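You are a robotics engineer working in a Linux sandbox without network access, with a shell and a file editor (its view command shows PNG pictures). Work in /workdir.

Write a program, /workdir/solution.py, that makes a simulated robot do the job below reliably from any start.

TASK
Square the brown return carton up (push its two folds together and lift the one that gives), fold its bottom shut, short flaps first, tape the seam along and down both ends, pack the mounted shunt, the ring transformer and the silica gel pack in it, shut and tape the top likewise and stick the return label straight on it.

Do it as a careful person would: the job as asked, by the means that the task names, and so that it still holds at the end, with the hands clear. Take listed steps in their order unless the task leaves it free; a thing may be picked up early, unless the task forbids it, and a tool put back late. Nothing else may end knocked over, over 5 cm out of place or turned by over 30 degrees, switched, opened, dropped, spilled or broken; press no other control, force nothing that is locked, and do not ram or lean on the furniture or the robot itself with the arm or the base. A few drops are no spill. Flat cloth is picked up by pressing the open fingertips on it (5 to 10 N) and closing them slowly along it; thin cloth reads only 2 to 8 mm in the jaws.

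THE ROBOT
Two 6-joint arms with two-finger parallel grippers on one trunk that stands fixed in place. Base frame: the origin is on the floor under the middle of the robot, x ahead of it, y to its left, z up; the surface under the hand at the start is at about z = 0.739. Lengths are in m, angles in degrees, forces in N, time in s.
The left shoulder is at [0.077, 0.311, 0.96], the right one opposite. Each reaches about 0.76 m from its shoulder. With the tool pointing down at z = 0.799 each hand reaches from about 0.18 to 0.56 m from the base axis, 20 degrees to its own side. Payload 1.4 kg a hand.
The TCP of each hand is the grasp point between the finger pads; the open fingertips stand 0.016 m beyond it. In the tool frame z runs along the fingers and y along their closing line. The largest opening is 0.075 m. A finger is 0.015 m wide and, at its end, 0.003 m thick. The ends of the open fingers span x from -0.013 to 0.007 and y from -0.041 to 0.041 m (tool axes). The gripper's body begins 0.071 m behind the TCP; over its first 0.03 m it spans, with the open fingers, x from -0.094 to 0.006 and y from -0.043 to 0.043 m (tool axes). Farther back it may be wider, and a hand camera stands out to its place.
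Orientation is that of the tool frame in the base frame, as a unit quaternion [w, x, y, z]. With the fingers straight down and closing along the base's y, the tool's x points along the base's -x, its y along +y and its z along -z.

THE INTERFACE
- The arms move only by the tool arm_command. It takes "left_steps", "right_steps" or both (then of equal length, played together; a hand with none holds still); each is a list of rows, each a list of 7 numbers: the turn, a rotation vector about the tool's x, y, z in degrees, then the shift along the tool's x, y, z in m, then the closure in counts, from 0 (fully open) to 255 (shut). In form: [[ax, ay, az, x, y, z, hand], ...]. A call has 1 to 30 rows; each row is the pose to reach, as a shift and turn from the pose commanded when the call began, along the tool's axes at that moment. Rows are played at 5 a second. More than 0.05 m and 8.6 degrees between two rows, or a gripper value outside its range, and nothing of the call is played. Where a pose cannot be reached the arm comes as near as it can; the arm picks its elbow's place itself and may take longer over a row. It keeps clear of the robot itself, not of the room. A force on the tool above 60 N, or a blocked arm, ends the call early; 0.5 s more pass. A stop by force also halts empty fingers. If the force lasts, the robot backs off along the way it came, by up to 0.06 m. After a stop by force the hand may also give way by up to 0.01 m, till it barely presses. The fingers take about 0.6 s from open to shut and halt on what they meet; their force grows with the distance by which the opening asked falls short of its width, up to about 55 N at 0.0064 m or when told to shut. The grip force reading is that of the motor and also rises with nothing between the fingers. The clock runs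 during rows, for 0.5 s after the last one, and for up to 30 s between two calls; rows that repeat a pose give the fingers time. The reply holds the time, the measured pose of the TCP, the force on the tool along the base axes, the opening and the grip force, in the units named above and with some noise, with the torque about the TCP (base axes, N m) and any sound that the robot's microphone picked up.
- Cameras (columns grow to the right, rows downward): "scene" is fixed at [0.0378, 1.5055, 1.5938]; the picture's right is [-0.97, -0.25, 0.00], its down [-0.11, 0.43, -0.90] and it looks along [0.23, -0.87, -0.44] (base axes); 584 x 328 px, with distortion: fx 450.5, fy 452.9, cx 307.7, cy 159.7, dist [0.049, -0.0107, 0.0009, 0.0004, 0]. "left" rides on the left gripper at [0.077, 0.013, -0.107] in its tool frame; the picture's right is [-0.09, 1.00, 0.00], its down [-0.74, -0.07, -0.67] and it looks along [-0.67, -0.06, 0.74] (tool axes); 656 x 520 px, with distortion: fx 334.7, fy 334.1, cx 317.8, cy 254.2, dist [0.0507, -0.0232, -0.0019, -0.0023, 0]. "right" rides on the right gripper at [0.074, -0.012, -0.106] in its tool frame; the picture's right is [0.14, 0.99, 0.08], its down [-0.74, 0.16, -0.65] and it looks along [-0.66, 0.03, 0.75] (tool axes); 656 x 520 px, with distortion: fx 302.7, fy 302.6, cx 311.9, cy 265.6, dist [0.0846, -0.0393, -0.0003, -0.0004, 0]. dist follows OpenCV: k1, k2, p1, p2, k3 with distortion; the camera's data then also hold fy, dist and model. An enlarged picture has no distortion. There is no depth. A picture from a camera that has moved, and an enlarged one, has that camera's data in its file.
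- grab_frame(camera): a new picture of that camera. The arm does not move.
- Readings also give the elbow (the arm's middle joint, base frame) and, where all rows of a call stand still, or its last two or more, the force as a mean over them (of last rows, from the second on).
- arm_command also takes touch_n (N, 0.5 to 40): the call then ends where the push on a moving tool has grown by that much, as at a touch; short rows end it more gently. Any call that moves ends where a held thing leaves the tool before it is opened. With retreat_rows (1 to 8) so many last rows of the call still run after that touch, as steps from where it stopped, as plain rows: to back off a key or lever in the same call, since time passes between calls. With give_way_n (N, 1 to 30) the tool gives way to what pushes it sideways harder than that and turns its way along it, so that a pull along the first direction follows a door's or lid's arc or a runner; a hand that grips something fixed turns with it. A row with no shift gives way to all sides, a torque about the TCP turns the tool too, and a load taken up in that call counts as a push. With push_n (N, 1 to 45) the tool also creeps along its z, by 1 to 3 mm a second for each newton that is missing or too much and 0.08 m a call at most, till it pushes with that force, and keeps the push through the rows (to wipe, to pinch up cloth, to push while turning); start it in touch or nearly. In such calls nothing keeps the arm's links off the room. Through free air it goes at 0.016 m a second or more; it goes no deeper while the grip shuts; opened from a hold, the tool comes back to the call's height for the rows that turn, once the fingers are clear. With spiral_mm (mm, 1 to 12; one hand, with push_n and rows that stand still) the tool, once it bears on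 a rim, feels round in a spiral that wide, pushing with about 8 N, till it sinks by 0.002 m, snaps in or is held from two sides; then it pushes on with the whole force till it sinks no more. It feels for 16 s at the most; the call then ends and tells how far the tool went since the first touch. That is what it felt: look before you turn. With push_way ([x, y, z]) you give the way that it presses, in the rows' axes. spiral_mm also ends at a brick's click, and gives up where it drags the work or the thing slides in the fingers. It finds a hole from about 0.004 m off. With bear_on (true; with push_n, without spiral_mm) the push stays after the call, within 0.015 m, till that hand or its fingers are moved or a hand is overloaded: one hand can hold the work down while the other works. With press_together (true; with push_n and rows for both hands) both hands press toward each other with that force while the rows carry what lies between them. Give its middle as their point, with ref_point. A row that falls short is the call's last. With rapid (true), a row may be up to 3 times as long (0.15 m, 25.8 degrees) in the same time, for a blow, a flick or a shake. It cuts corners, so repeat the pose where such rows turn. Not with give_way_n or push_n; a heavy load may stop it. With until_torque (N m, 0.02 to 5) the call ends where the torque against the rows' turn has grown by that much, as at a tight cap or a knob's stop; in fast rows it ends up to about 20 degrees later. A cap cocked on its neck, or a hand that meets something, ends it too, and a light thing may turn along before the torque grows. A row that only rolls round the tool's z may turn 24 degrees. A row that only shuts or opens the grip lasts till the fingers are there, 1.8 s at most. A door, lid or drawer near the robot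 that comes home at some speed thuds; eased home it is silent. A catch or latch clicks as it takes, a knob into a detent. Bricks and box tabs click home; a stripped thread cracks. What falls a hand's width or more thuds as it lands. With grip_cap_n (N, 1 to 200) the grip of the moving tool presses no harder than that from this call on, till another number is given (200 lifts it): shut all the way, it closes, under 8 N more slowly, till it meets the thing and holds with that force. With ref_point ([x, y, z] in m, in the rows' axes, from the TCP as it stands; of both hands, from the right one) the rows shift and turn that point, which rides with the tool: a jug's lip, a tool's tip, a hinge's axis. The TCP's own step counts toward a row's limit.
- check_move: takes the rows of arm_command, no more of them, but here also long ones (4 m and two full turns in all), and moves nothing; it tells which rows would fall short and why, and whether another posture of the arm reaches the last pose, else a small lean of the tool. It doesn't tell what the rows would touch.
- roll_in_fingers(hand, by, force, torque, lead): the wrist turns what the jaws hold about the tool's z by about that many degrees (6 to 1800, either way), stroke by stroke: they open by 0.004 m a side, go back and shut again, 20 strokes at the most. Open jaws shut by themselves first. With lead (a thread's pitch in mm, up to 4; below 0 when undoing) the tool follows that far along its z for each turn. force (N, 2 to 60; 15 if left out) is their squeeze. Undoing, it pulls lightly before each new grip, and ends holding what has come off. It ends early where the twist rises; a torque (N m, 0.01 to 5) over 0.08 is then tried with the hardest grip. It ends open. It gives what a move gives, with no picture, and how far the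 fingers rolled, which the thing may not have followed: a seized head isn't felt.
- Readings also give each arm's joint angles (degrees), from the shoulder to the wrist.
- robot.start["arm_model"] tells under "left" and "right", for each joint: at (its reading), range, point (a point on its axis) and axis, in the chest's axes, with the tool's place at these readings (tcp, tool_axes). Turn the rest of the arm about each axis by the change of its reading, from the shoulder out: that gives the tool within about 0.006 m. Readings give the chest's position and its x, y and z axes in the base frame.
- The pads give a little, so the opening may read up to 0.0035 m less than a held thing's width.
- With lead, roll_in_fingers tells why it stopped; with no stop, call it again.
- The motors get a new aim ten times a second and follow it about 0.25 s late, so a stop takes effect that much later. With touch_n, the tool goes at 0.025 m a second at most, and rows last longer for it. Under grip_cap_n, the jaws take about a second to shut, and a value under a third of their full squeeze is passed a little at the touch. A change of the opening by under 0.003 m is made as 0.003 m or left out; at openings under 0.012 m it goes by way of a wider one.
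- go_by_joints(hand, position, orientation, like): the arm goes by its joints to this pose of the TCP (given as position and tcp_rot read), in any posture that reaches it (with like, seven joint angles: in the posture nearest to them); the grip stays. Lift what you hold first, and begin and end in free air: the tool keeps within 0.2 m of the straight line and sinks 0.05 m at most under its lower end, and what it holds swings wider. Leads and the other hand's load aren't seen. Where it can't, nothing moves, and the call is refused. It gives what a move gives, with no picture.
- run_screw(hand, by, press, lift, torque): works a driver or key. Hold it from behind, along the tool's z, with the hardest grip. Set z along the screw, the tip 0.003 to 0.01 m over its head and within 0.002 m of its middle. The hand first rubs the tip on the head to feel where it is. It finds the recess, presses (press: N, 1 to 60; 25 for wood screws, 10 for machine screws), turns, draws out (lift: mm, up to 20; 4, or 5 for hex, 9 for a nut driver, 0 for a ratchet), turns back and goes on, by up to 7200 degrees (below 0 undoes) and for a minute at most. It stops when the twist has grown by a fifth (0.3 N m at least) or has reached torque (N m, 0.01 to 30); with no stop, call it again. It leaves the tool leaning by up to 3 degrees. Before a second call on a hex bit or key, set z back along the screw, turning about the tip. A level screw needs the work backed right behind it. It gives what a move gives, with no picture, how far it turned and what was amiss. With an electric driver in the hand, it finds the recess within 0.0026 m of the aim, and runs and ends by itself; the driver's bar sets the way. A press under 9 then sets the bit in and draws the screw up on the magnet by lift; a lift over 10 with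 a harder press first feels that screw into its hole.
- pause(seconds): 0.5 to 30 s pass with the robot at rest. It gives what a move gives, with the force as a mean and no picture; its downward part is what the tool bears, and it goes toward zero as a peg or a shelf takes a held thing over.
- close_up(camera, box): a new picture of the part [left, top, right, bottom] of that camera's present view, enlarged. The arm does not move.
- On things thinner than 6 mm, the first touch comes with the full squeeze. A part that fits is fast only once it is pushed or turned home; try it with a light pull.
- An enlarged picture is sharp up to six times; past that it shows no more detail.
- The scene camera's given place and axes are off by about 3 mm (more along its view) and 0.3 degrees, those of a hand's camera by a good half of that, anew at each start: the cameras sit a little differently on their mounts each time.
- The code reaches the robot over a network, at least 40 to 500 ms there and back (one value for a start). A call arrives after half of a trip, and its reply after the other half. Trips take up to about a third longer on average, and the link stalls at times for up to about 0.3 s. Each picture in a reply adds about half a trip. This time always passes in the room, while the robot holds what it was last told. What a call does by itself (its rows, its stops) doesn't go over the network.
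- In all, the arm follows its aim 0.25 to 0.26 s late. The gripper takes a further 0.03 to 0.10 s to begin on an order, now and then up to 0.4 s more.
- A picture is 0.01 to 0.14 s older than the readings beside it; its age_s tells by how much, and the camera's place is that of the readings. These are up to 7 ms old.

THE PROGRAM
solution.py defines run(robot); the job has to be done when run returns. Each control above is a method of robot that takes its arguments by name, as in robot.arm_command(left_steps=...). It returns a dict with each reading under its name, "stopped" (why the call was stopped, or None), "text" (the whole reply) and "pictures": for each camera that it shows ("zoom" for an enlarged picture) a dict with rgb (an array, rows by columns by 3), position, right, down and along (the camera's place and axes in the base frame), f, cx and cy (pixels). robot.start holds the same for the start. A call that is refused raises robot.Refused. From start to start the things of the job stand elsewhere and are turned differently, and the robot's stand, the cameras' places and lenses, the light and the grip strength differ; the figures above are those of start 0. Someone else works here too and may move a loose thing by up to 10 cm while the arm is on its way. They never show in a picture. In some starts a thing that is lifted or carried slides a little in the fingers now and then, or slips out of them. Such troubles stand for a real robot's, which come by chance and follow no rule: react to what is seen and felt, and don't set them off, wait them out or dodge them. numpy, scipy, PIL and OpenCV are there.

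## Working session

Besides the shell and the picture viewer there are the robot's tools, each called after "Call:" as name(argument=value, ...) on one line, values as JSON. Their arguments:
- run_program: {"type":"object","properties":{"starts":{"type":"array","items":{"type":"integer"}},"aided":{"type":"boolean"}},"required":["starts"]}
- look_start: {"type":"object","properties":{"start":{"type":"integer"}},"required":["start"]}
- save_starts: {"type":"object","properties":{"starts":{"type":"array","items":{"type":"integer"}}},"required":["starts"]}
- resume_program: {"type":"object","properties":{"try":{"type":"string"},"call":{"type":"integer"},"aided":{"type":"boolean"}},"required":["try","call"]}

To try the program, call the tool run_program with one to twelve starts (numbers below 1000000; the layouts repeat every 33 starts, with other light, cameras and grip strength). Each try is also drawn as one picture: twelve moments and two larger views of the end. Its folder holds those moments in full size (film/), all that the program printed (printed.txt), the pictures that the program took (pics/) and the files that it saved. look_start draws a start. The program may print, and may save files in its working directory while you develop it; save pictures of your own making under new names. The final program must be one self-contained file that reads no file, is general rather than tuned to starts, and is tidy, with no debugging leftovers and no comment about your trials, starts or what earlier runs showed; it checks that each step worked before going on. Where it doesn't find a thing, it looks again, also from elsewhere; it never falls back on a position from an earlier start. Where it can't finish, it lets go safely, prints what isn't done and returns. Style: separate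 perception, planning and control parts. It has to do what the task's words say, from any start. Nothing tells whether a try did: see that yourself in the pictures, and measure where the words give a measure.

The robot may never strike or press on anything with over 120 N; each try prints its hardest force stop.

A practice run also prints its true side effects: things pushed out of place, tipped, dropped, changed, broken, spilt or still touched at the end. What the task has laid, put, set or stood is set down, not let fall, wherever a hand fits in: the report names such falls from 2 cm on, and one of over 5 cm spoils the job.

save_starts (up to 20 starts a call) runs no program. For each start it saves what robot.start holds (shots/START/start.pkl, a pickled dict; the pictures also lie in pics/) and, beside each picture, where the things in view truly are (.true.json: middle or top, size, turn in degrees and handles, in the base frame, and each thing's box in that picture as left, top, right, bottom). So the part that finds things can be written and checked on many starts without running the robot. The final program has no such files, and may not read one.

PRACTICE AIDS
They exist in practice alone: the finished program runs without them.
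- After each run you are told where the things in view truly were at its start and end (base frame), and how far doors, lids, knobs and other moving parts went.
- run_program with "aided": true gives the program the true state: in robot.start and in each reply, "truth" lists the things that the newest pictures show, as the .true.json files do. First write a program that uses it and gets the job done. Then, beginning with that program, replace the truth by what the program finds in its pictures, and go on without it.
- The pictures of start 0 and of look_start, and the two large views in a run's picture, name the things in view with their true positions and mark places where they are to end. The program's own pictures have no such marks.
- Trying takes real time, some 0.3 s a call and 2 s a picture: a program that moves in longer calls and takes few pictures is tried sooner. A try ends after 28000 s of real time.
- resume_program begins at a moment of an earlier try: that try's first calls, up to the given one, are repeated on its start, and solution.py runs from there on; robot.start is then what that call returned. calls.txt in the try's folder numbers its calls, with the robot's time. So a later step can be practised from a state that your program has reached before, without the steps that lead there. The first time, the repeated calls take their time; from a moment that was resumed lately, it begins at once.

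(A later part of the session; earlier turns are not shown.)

```bash
cd /workdir && wc -l src/*.py dev/*.py dev/*.sh
```

```text
   187 src/a_geometry.py
   254 src/b_models.py
   253 src/c_vision.py
   280 src/d_finding.py
   122 src/e_planning.py
   478 src/f_plans.py
   271 src/g_control.py
   192 src/h_workcell.py
   117 src/i_handling.py
   319 src/j_carton.py
   101 src/k_job.py
    19 dev/an1.py
    15 dev/an2.py
    28 dev/cal.py
    43 dev/cal2.py
    27 dev/cal3.py
    36 dev/d.py
    46 dev/dry.py
     0 dev/drymore.py
    21 dev/dv.py
     1 dev/e1.py
    22 dev/e2.py
    14 dev/ed.py
   135 dev/hooks.py
    18 dev/kin0.py
   208 dev/lib0.py
    14 dev/mont.py
    11 dev/montage.py
     5 dev/t.py
     8 dev/tail.py
    22 dev/tfind.py
     7 dev/up.py
    12 dev/v.py
   115 dev/vis.py
     5 dev/all.sh
     2 dev/b.sh
     2 dev/build.sh
     3 dev/show.sh
  3413 total
```

```bash
cd /workdir && cat src/a_geometry.py src/b_models.py
```

```text
import itertools
import re

import cv2
import numpy as np
from scipy.optimize import least_squares, minimize
from scipy.spatial.transform import Rotation

# ======================================================================== geometry

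X, Y, Z = np.eye(3)
HANDS = ('left', 'right')
OTHER = {'left': 'right', 'right': 'left'}
SIDE = {'left': 1, 'right': -1}


class Failure(Exception):
    """A step that did not work."""


def norm(v):
    return np.linalg.norm(v, axis=-1)


def unit(v):
    v = np.asarray(v, float)
    return v / (norm(v)[..., None] + 1e-12)


def cosd(a):
    return np.cos(np.radians(a))


def sind(a):
    return np.sin(np.radians(a))


def wrap(a, period=360.0):
    return (a + period / 2) % period - period / 2


def heading(v):
    return np.degrees(np.arctan2(v[1], v[0]))


def rot(axis, degrees):
    """Rotation matrices about one axis, for one angle or an array of them."""
    x, y, z = unit(axis)
    k = np.array([[0, -z, y], [z, 0, -x], [-y, x, 0]])
    a = np.radians(degrees)[..., None, None]
    return np.eye(3) + np.sin(a) * k + (1 - np.cos(a)) * (k @ k)


def turn_matrix(degrees):
    return Rotation.from_rotvec(np.radians(degrees)).as_matrix()


def turn_vector(R):
    return np.degrees(Rotation.from_matrix(R).as_rotvec())


def frame(z, x=None, y=None):
    """Axes with the given z and with x (or y) as near as possible to the given one."""
    z = unit(z)
    if x is None:
        x = np.cross(y, z)
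    x = unit(x - z * (z @ x))
    return np.column_stack([x, np.cross(z, x), z])


def corners(low, high):
    return np.array(list(itertools.product(*zip(low, high))), float)


def grid(*values):
    """Every combination of the given values, as one array for each."""
    return [g.ravel().astype(float) for g in np.meshgrid(*values, indexing='ij')]


def vectors(x, y, z):
    return np.stack(np.broadcast_arrays(x, y, z), -1).astype(float)


def apply(R, v):
    return (R @ np.asarray(v, float)[..., None])[..., 0]


class Pose:
    """A place and three axes, or an array of them."""

    def __init__(self, p=np.zeros(3), R=np.eye(3)):
        shape = np.broadcast_shapes(np.shape(p)[:-1], np.shape(R)[:-2])
        self.p, self.R = np.broadcast_to(p, shape + (3,)).astype(float), np.broadcast_to(R, shape + (3, 3)).astype(float)

    @staticmethod
    def row(poses):
        """These poses one after another, along a new last index."""
        return Pose(np.stack(np.broadcast_arrays(*[t.p for t in poses]), -2),
                    np.stack(np.broadcast_arrays(*[t.R for t in poses]), -3))

    def __getitem__(self, index):
        return Pose(self.p[index], self.R[index])

    def __len__(self):
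        return len(self.p)

    def __call__(self, points):
        return self.p + (np.asarray(points, float) @ self.R.T if self.R.ndim == 2 else apply(self.R, points))

    def __mul__(self, other):
        return Pose(self(other.p), self.R @ other.R)

    def __add__(self, shift):
        return Pose(self.p + shift, self.R)

    def __sub__(self, shift):
        return Pose(self.p - shift, self.R)

    def local(self, points):
        return (np.asarray(points, float) - self.p) @ self.R

    def inverse(self):
        back = np.swapaxes(self.R, -1, -2)
        return Pose(-apply(back, self.p), back)

    def turned(self, R, about):
        return Pose(about + apply(R, self.p - about), R @ self.R)

    def towards(self, other, share):
        return Pose(self.p + np.multiply.outer(share, other.p - self.p),
                    self.R @ turn_matrix(np.multiply.outer(share, turn_vector(self.R.T @ other.R))))

    def angle_to(self, other):
        return norm(turn_vector(self.R.T @ other.R))


class Boxes:
    """Oriented boxes: centres, axes and half sizes."""

    def __init__(self, centres=(), axes=(), halves=()):
        self.C, self.H = np.reshape(centres, (-1, 3)), np.reshape(halves, (-1, 3))
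        self.R = np.reshape(axes, (-1, 3, 3))

    @staticmethod
    def between(low, high):
        return Boxes(np.add(low, high) / 2, np.eye(3), np.subtract(high, low) / 2)

    def __add__(self, other):
        return Boxes(*(np.concatenate(pair) for pair in ((self.C, other.C), (self.R, other.R), (self.H, other.H))))

    def __getitem__(self, index):
        return Boxes(self.C[index], self.R[index], self.H[index])

    def __len__(self):
        return len(self.C)

    def at(self, pose):
        return Boxes(pose(self.C), pose.R @ self.R, self.H)

    def points(self, index, local):
        """Places given by box number and by coordinates from -1 to 1."""
        return self.C[index] + np.einsum('nij,nj->ni', self.R[index], local * self.H[index])

    def corners(self):
        return self.C[:, None] + (corners(-np.ones(3), np.ones(3)) * self.H[:, None]) @ self.R.transpose(0, 2, 1)

    def distance(self, points):
        """Signed distance of points from the nearest box."""
        best = np.full(points.shape[:-1], np.inf)
        for c, R, h in zip(self.C, self.R, self.H):
            d = np.abs((points - c) @ R) - h
            best = np.minimum(best, norm(np.maximum(d, 0)) + np.minimum(d.max(-1), 0))
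        return best

    def cast(self, origin, rays):
        """First hit of each ray: its length, the box, the axis of the face and the face's normal."""
        o = np.einsum('bi,bij->bj', origin - self.C, self.R)
        d = np.einsum('ni,bij->nbj', rays, self.R)
        d = np.where(np.abs(d) < 1e-9, 1e-9, d)
        enter, leave = (-np.sign(d) * self.H - o) / d, (np.sign(d) * self.H - o) / d
        t = enter.max(2)
        t = np.where((t < leave.min(2)) & (t > 0), t, np.inf)
        box, n = t.argmin(1), np.arange(len(rays))
        axis = enter[n, box].argmax(1)
        return t[n, box], box, axis, self.R[box, :, axis] * -np.sign(d[n, box, axis])[:, None]


# ======================================================================== models of the arms and of the carton

JOINT_LOW = np.array([-148, -88, 16, -88, 2, -118.0])
JOINT_HIGH = np.array([173, 118, 175, 88, 178, 118.0])
JOINT_STIFFNESS = np.array([80, 80, 80, 10, 10, 10.0])
UPPER_ARM, FOREARM, WRIST_LINK = 0.264, np.array([0.245, 0, 0.06]), 0.074
WRIST_TO_TCP = np.array([0.044, 0, 0.1663])
FULL_OPENING = 0.075
TIP = np.array([-0.0015, 0, 0.016])


def arm_base(hand):
    return np.array([0.06, 0.3 * SIDE[hand], 0.96])


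def forward(hand, q):
    """TCP, tool axes, and a point and an axis of each joint, for joint angles (..., 6)."""
    s, q = SIDE[hand], np.asarray(q, float)
    R1 = rot(Z, -s * q[..., 0])
    shoulder = arm_base(hand) + 0.02 * R1[..., 0]
    R2 = R1 @ rot(Y, q[..., 1])
    elbow = shoulder + UPPER_ARM * R2[..., 2]
    R3 = R2 @ rot(Y, q[..., 2] - 90)
    wrist = elbow + R3 @ FOREARM
    R4 = R3 @ rot(Y, q[..., 3])
    centre = wrist + WRIST_LINK * R4[..., 0]
    R = R4 @ rot(Z, s * (q[..., 4] - 90)) @ rot(X, -s * q[..., 5]) @ rot(Y, 90.0)
    points = np.stack([shoulder - 0.02 * R1[..., 0], shoulder, elbow, wrist, centre, centre], -2)
    axes = np.stack([-s * R1[..., 2], R1[..., 1], R1[..., 1], R1[..., 1], s * R4[..., 2], -s * R[..., 2]], -2)
    return centre + R @ WRIST_TO_TCP, R, points, axes


def inverse(hand, p, R):
    """Joint angles for tool poses; a pose out of reach gets an elbow angle below its range."""
    s, z = SIDE[hand], R[..., 2]
    w = p - R @ WRIST_TO_TCP - arm_base(hand)
    a = np.arctan2(w[..., 1], w[..., 0])
    out = np.stack([np.cos(a), np.sin(a), 0 * a], -1)
    across = np.cross(Z, out)
    yaw = np.arcsin(np.clip((z * across).sum(-1), -1, 1))
    pitch = wrap(np.arctan2(-z[..., 2], (z * out).sum(-1)) - 1, 2 * np.pi) + 1
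    link = np.cos(pitch)[..., None] * out - np.sin(pitch)[..., None] * Z
    w = w - WRIST_LINK * link
    r, h = (w * out).sum(-1) - 0.02, w[..., 2]
    l1, l2, d = UPPER_ARM, norm(FOREARM), np.hypot(r, h)
    shoulder = np.degrees(np.arctan2(r, h) - np.arccos(np.clip((l1 * l1 + d * d - l2 * l2) / (2 * l1 * d), -1, 1)))
    elbow = 180 - np.degrees(np.arccos(np.clip((l1 * l1 + l2 * l2 - d * d) / (2 * l1 * l2), -1, 1))
                             - np.arctan2(FOREARM[2], FOREARM[0]))
    level = np.cross(across, link)
    roll = np.arctan2((np.cross(level, R[..., 0]) * z).sum(-1), (level * R[..., 0]).sum(-1))
    return np.stack([-s * np.degrees(a), shoulder, elbow - 500 * np.maximum(0, d - l1 - l2),
                     np.degrees(pitch) - shoulder - elbow + 90, 90 + s * np.degrees(yaw), -s * np.degrees(roll)], -1)


def joint_margin(q):
    """Degrees left to the nearest end of a joint's useful range."""
    return np.minimum(q - JOINT_LOW - [0, 0, 12, 0, 6, 0], JOINT_HIGH - [0, 0, 0, 0, 6, 0] - q).min(-1)


class ArmModel:
    """Where the tool and its camera truly are for given readings.

    The parameters are joint zeros (6), shift (3) and tilt (2) of the arm's base, the wrist's sag (1),
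    and shift (3) and turn (3) of the camera on its bracket."""

    SPREAD = np.array([1, 1, 1, 2, 2.5, 3, .007, .005, .005, .25, .25, .35, .002, .002, .003, .2, .2, .2])
    MEAN = 0.4 * np.eye(18)[11]

    def __init__(self, hand, mount):
        self.hand, self.mount, self.x = hand, mount, self.MEAN.copy()

    def _errors(self, q):
        pitch = q[..., 1] + q[..., 2] + q[..., 3] - 90
        return self.x[:6] + (self.x[11] * cosd(pitch) * (0.76 + 0.48 * sind(q[..., 4])))[..., None] * np.eye(6)[3]

    def _base(self):
        base = arm_base(self.hand)
        return Pose().turned(turn_matrix([*self.x[9:11], 0]), base) + self.x[6:9]

    def chain(self, q):
        base = self._base()
        p, R, points, axes = forward(self.hand, q + self._errors(q))
        return base(p), base.R @ R, base(points), axes @ base.R.T

    def tool(self, q):
        return Pose(*self.chain(q)[:2])

    def as_read(self):
        """The arm as the robot itself takes it to be."""
        model = ArmModel(self.hand, self.mount)
        model.x = 0 * self.x
        return model

    def camera_mount(self):
        return self.mount * Pose(self.x[12:15], turn_matrix(self.x[15:18]))

    def joints(self, poses):
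        """Readings at which the tool truly has these poses."""
        read = self._base().inverse() * (poses if isinstance(poses, Pose) else Pose.row(poses))
        q = inverse(self.hand, read.p, read.R)
        return q - self._errors(q)


FINGER_HULL = np.array([[.006, 0, .016], [-.009, 0, .016], [.006, .003, .016], [-.009, .003, .016], [.006, .012, -.02],
                        [-.04, .012, -.02], [-.055, 0, -.035], [.006, .026, -.052], [-.098, .026, -.054],
                        [-.098, 0, -.054], [.006, 0, -.07], [.006, .026, -.07], [-.098, 0, -.07], [-.098, .026, -.07]])
FINGER_BALLS = np.array([[.002, .0015, .013, .003], [-.005, .0015, .013, .003], [.001, .003, .002, .005],
                         [-.015, .003, .002, .005], [-.001, .005, -.014, .007], [-.018, .005, -.014, .007],
                         [-.031, .004, -.016, .006], [-.004, .009, -.035, .011], [-.025, .009, -.035, .011],
                         [-.046, .007, -.037, .009], [-.007, .013, -.058, .014], [-.033, .013, -.058, .014],
                         [-.058, .013, -.058, .014], [-.084, .011, -.062, .013]])
BODY_BALLS = np.array([[x, y, -.079, .014] for x in (-.007, -.032, -.057, -.082) for y in (-.032, 0, .032)]
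                      + [[-.044, 0, -z, .033] for z in (.11, .14, .17)]
                      + [[0, 0, -.135, .011], [.025, 0, -.13, .011], [.05, 0, -.125, .013], [.085, 0, -.12, .026]])


def gripper_hulls(opening):
    """Convex parts of the gripper in the tool frame."""
    fingers = [(FINGER_HULL + Y * opening / 2) * [1, s, 1] for s in (-1, 1)]
    return fingers + [corners([-.098, -.05, -.09], [.008, .05, -.062]), corners([-.08, -.04, -.19], [-.01, .04, -.085])]


def gripper_balls(opening):
    """Balls (x, y, z, radius) that fill the gripper, in the tool frame."""
    fingers = [(FINGER_BALLS + [0, opening / 2, 0, 0]) * [1, s, 1, 1] for s in (-1, 1)]
    return np.vstack(fingers + [BODY_BALLS])


def arm_balls(model, q, tool_balls):
    """Centres and radii of balls that fill the tool and the arm, for joint angles (..., 6)."""
    p, R, points, axes = model.chain(q)
    shoulder, elbow, wrist, centre = (points[..., k, :] for k in (1, 2, 3, 4))
    up = SIDE[model.hand] * axes[..., 4, :]
    links = [centre + 0.048 * up, centre, wrist, (wrist + centre) / 2 + 0.03 * up, elbow, (shoulder + elbow) / 2]
    links += [elbow + share * (wrist - elbow) for share in (0.25, 0.5, 0.75)]
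    radii = [.04, .037, .042, .035, .05, .045, .05, .045, .042]
    centres = np.concatenate([p[..., None, :] + tool_balls[:, :3] @ np.swapaxes(R, -1, -2), np.stack(links, -2)], -2)
    return centres, np.concatenate([tool_balls[:, 3], radii])


LENGTH, WIDTH, FLAP, CARD = 0.22, 0.15, 0.076, 0.004
HALF_HEIGHT = (0.0556, 0.0517)
FLAP_INSET = (0.002, 0.004)


def carton_panels(opening, flaps=np.zeros(8)):
    """The carton's panels about the middle of its front wall, with y toward the top.

    Walls 0-3 (front, right, back, left), their bottom flaps 4-7 and their top flaps 8-11."""
    parts, hinge = [None] * 12, np.array([-LENGTH / 2, 0, CARD / 2])
    for k, (angle, length) in enumerate(((0, LENGTH), (opening, WIDTH), (180, LENGTH), (180 + opening, WIDTH))):
        R, half = rot(Y, -float(angle)), HALF_HEIGHT[k % 2]
        centre = hinge + R @ [length / 2, 0, -CARD / 2]
        hinge = hinge + length * R[:, 0]
        parts[k] = centre, R, [length / 2, half, CARD / 2]
        for end, s in enumerate((-1, 1)):
            F = R @ rot(X, s * float(flaps[4 * end + k]))
            parts[4 + 4 * end + k] = (centre + s * half * Y + s * FLAP / 2 * F[:, 1], F,
                                      [length / 2 - FLAP_INSET[k % 2], FLAP / 2, CARD / 2])
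    return Boxes(*zip(*parts))


BOTTOM, TOP = 0, 1


class Carton:
    """The pose of the carton's front wall, how far its walls are opened, and the angles of its flaps."""

    def __init__(self, pose, opening=2.0, flaps=np.zeros(8)):
        self.pose, self.opening, self.flaps = pose, opening, np.array(flaps, float)
        self.panels = carton_panels(opening, flaps).at(pose)
        self.middle = self.panels.C[:4].mean(0)
        self.upper_end = None if abs(pose.R[2, 1]) < 0.7 else int(pose.R[2, 1] > 0)

    def moved(self, motion):
        return Carton(motion * self.pose, self.opening, self.flaps)

    def slide(self, place, turn):
        """The level motion that turns the carton and brings its middle over a place."""
        return Pose().turned(rot(Z, turn), self.middle) + (place - self.middle) * [1, 1, 0]

    def resting(self, table):
        return self.moved(Pose((table - self.panels.corners()[..., 2].min()) * Z))

    def folded(self, sides, angle):
        """The same with these flaps of the upper end at another angle."""
        flaps = self.flaps.copy()
        flaps[4 * self.upper_end + np.array(sides)] = angle
        return Carton(self.pose, self.opening, flaps)

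    def upper_flaps(self):
        return self.flaps[4 * self.upper_end:][:4]

    def outward(self, side):
        return -self.panels.R[side, :, 2]

    def side(self, way, among=range(4)):
        return max(among, key=lambda k: self.outward(k) @ way)

    def lid(self, yaw):
        """The middle of the upper end, with x along the seam as near as possible to a heading."""
        x = self.pose.R[:, 0] * np.sign(cosd(heading(self.pose.R[:, 0]) - yaw))
        return Pose(self.middle + HALF_HEIGHT[0] * Z, frame(Z, x=x))


SHUNT, RING, SILICA, GUN, LABEL = 'mounted shunt', 'ring transformer', 'silica gel pack', 'tape gun', 'return label'
GOODS = (SHUNT, RING, SILICA)
ROLLER = np.array([.1415, -.0505, 0])


def ring_of_balls(x, y, z, radius, ball):
    return [[x + radius * cosd(a), y + radius * sind(a), z, ball] for a in range(0, 360, 60)]


class Build:
    """A kind of loose thing: its boxes and balls, its weight, and where, how wide and how hard it is gripped."""

    def __init__(self, hand, boxes, balls=(), weight=0.0, spot=np.zeros(3), width=0.0, squeeze=200, turns=(0,)):
        self.hand, self.boxes, self.balls = hand, sum((Boxes.between(*b) for b in boxes), Boxes()), np.reshape(balls, (-1, 4))
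        self.weight, self.spot, self.width, self.squeeze, self.turns = weight, np.array(spot), width, squeeze, turns


BUILDS = {
    SHUNT: Build('left', [([-.0625, -.018, 0], [.0625, .018, .031])], [[x, 0, .016, .019] for x in np.linspace(-.048, .048, 5)],
                 2.0, [0, 0, .006], .036, 40),
    RING: Build('left', [([-.028, -.028, 0], [.028, .028, .037]), ([-.019, .024, 0], [.019, .044, .037])],
                ring_of_balls(0, 0, .018, .01, .02) + [[0, .028, .018, .02]], 1.5, [0, 0, .008], .056, 30, (-40, -20, 0, 20, 40)),
    SILICA: Build('left', [([-.0425, -.026, 0], [.0425, .026, .028])],
                  [[x, y, .014, .016] for x in (-.028, 0, .028) for y in (-.012, .012)], 0.5, [0, 0, .008], .052, 6),
    GUN: Build('right', [([-.154, -.029, -.022], [-.02, -.006, .022]), ([-.02, -.046, -.029], [.088, .062, .029]),
                         ([.088, -.063, -.029], [.154, -.02, .027])],
               [[x, -.0175, 0, .024] for x in (-.135, -.1, -.065, -.03)] + ring_of_balls(.034, .008, 0, .028, .031)
               + [[.105, -.04, 0, .027], [.135, -.045, 0, .027]], 4.2, [-.05, -.0175, -.0115], .022),
    LABEL: Build('right', [([-.06, -.04, -.075], [.06, .085, 0]), ([-.038, -.057, -.004], [.038, -.04, 0])])}


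class Thing:
    """A loose thing as it was last seen or put. `grip` is the tool's pose on it while it is held."""

    def __init__(self, name, pose, scale=1.0):
        self.name, self.build, self.hand = name, BUILDS[name], BUILDS[name].hand
        self.pose, self.home, self.scale, self.grip = pose, pose, scale, None

    def boxes(self):
        boxes = self.build.boxes
        return Boxes(boxes.C * self.scale, boxes.R, boxes.H * self.scale).at(self.pose)

    def balls(self):
        return self.build.balls * self.scale

    def width(self):
        return self.build.width * self.scale
```

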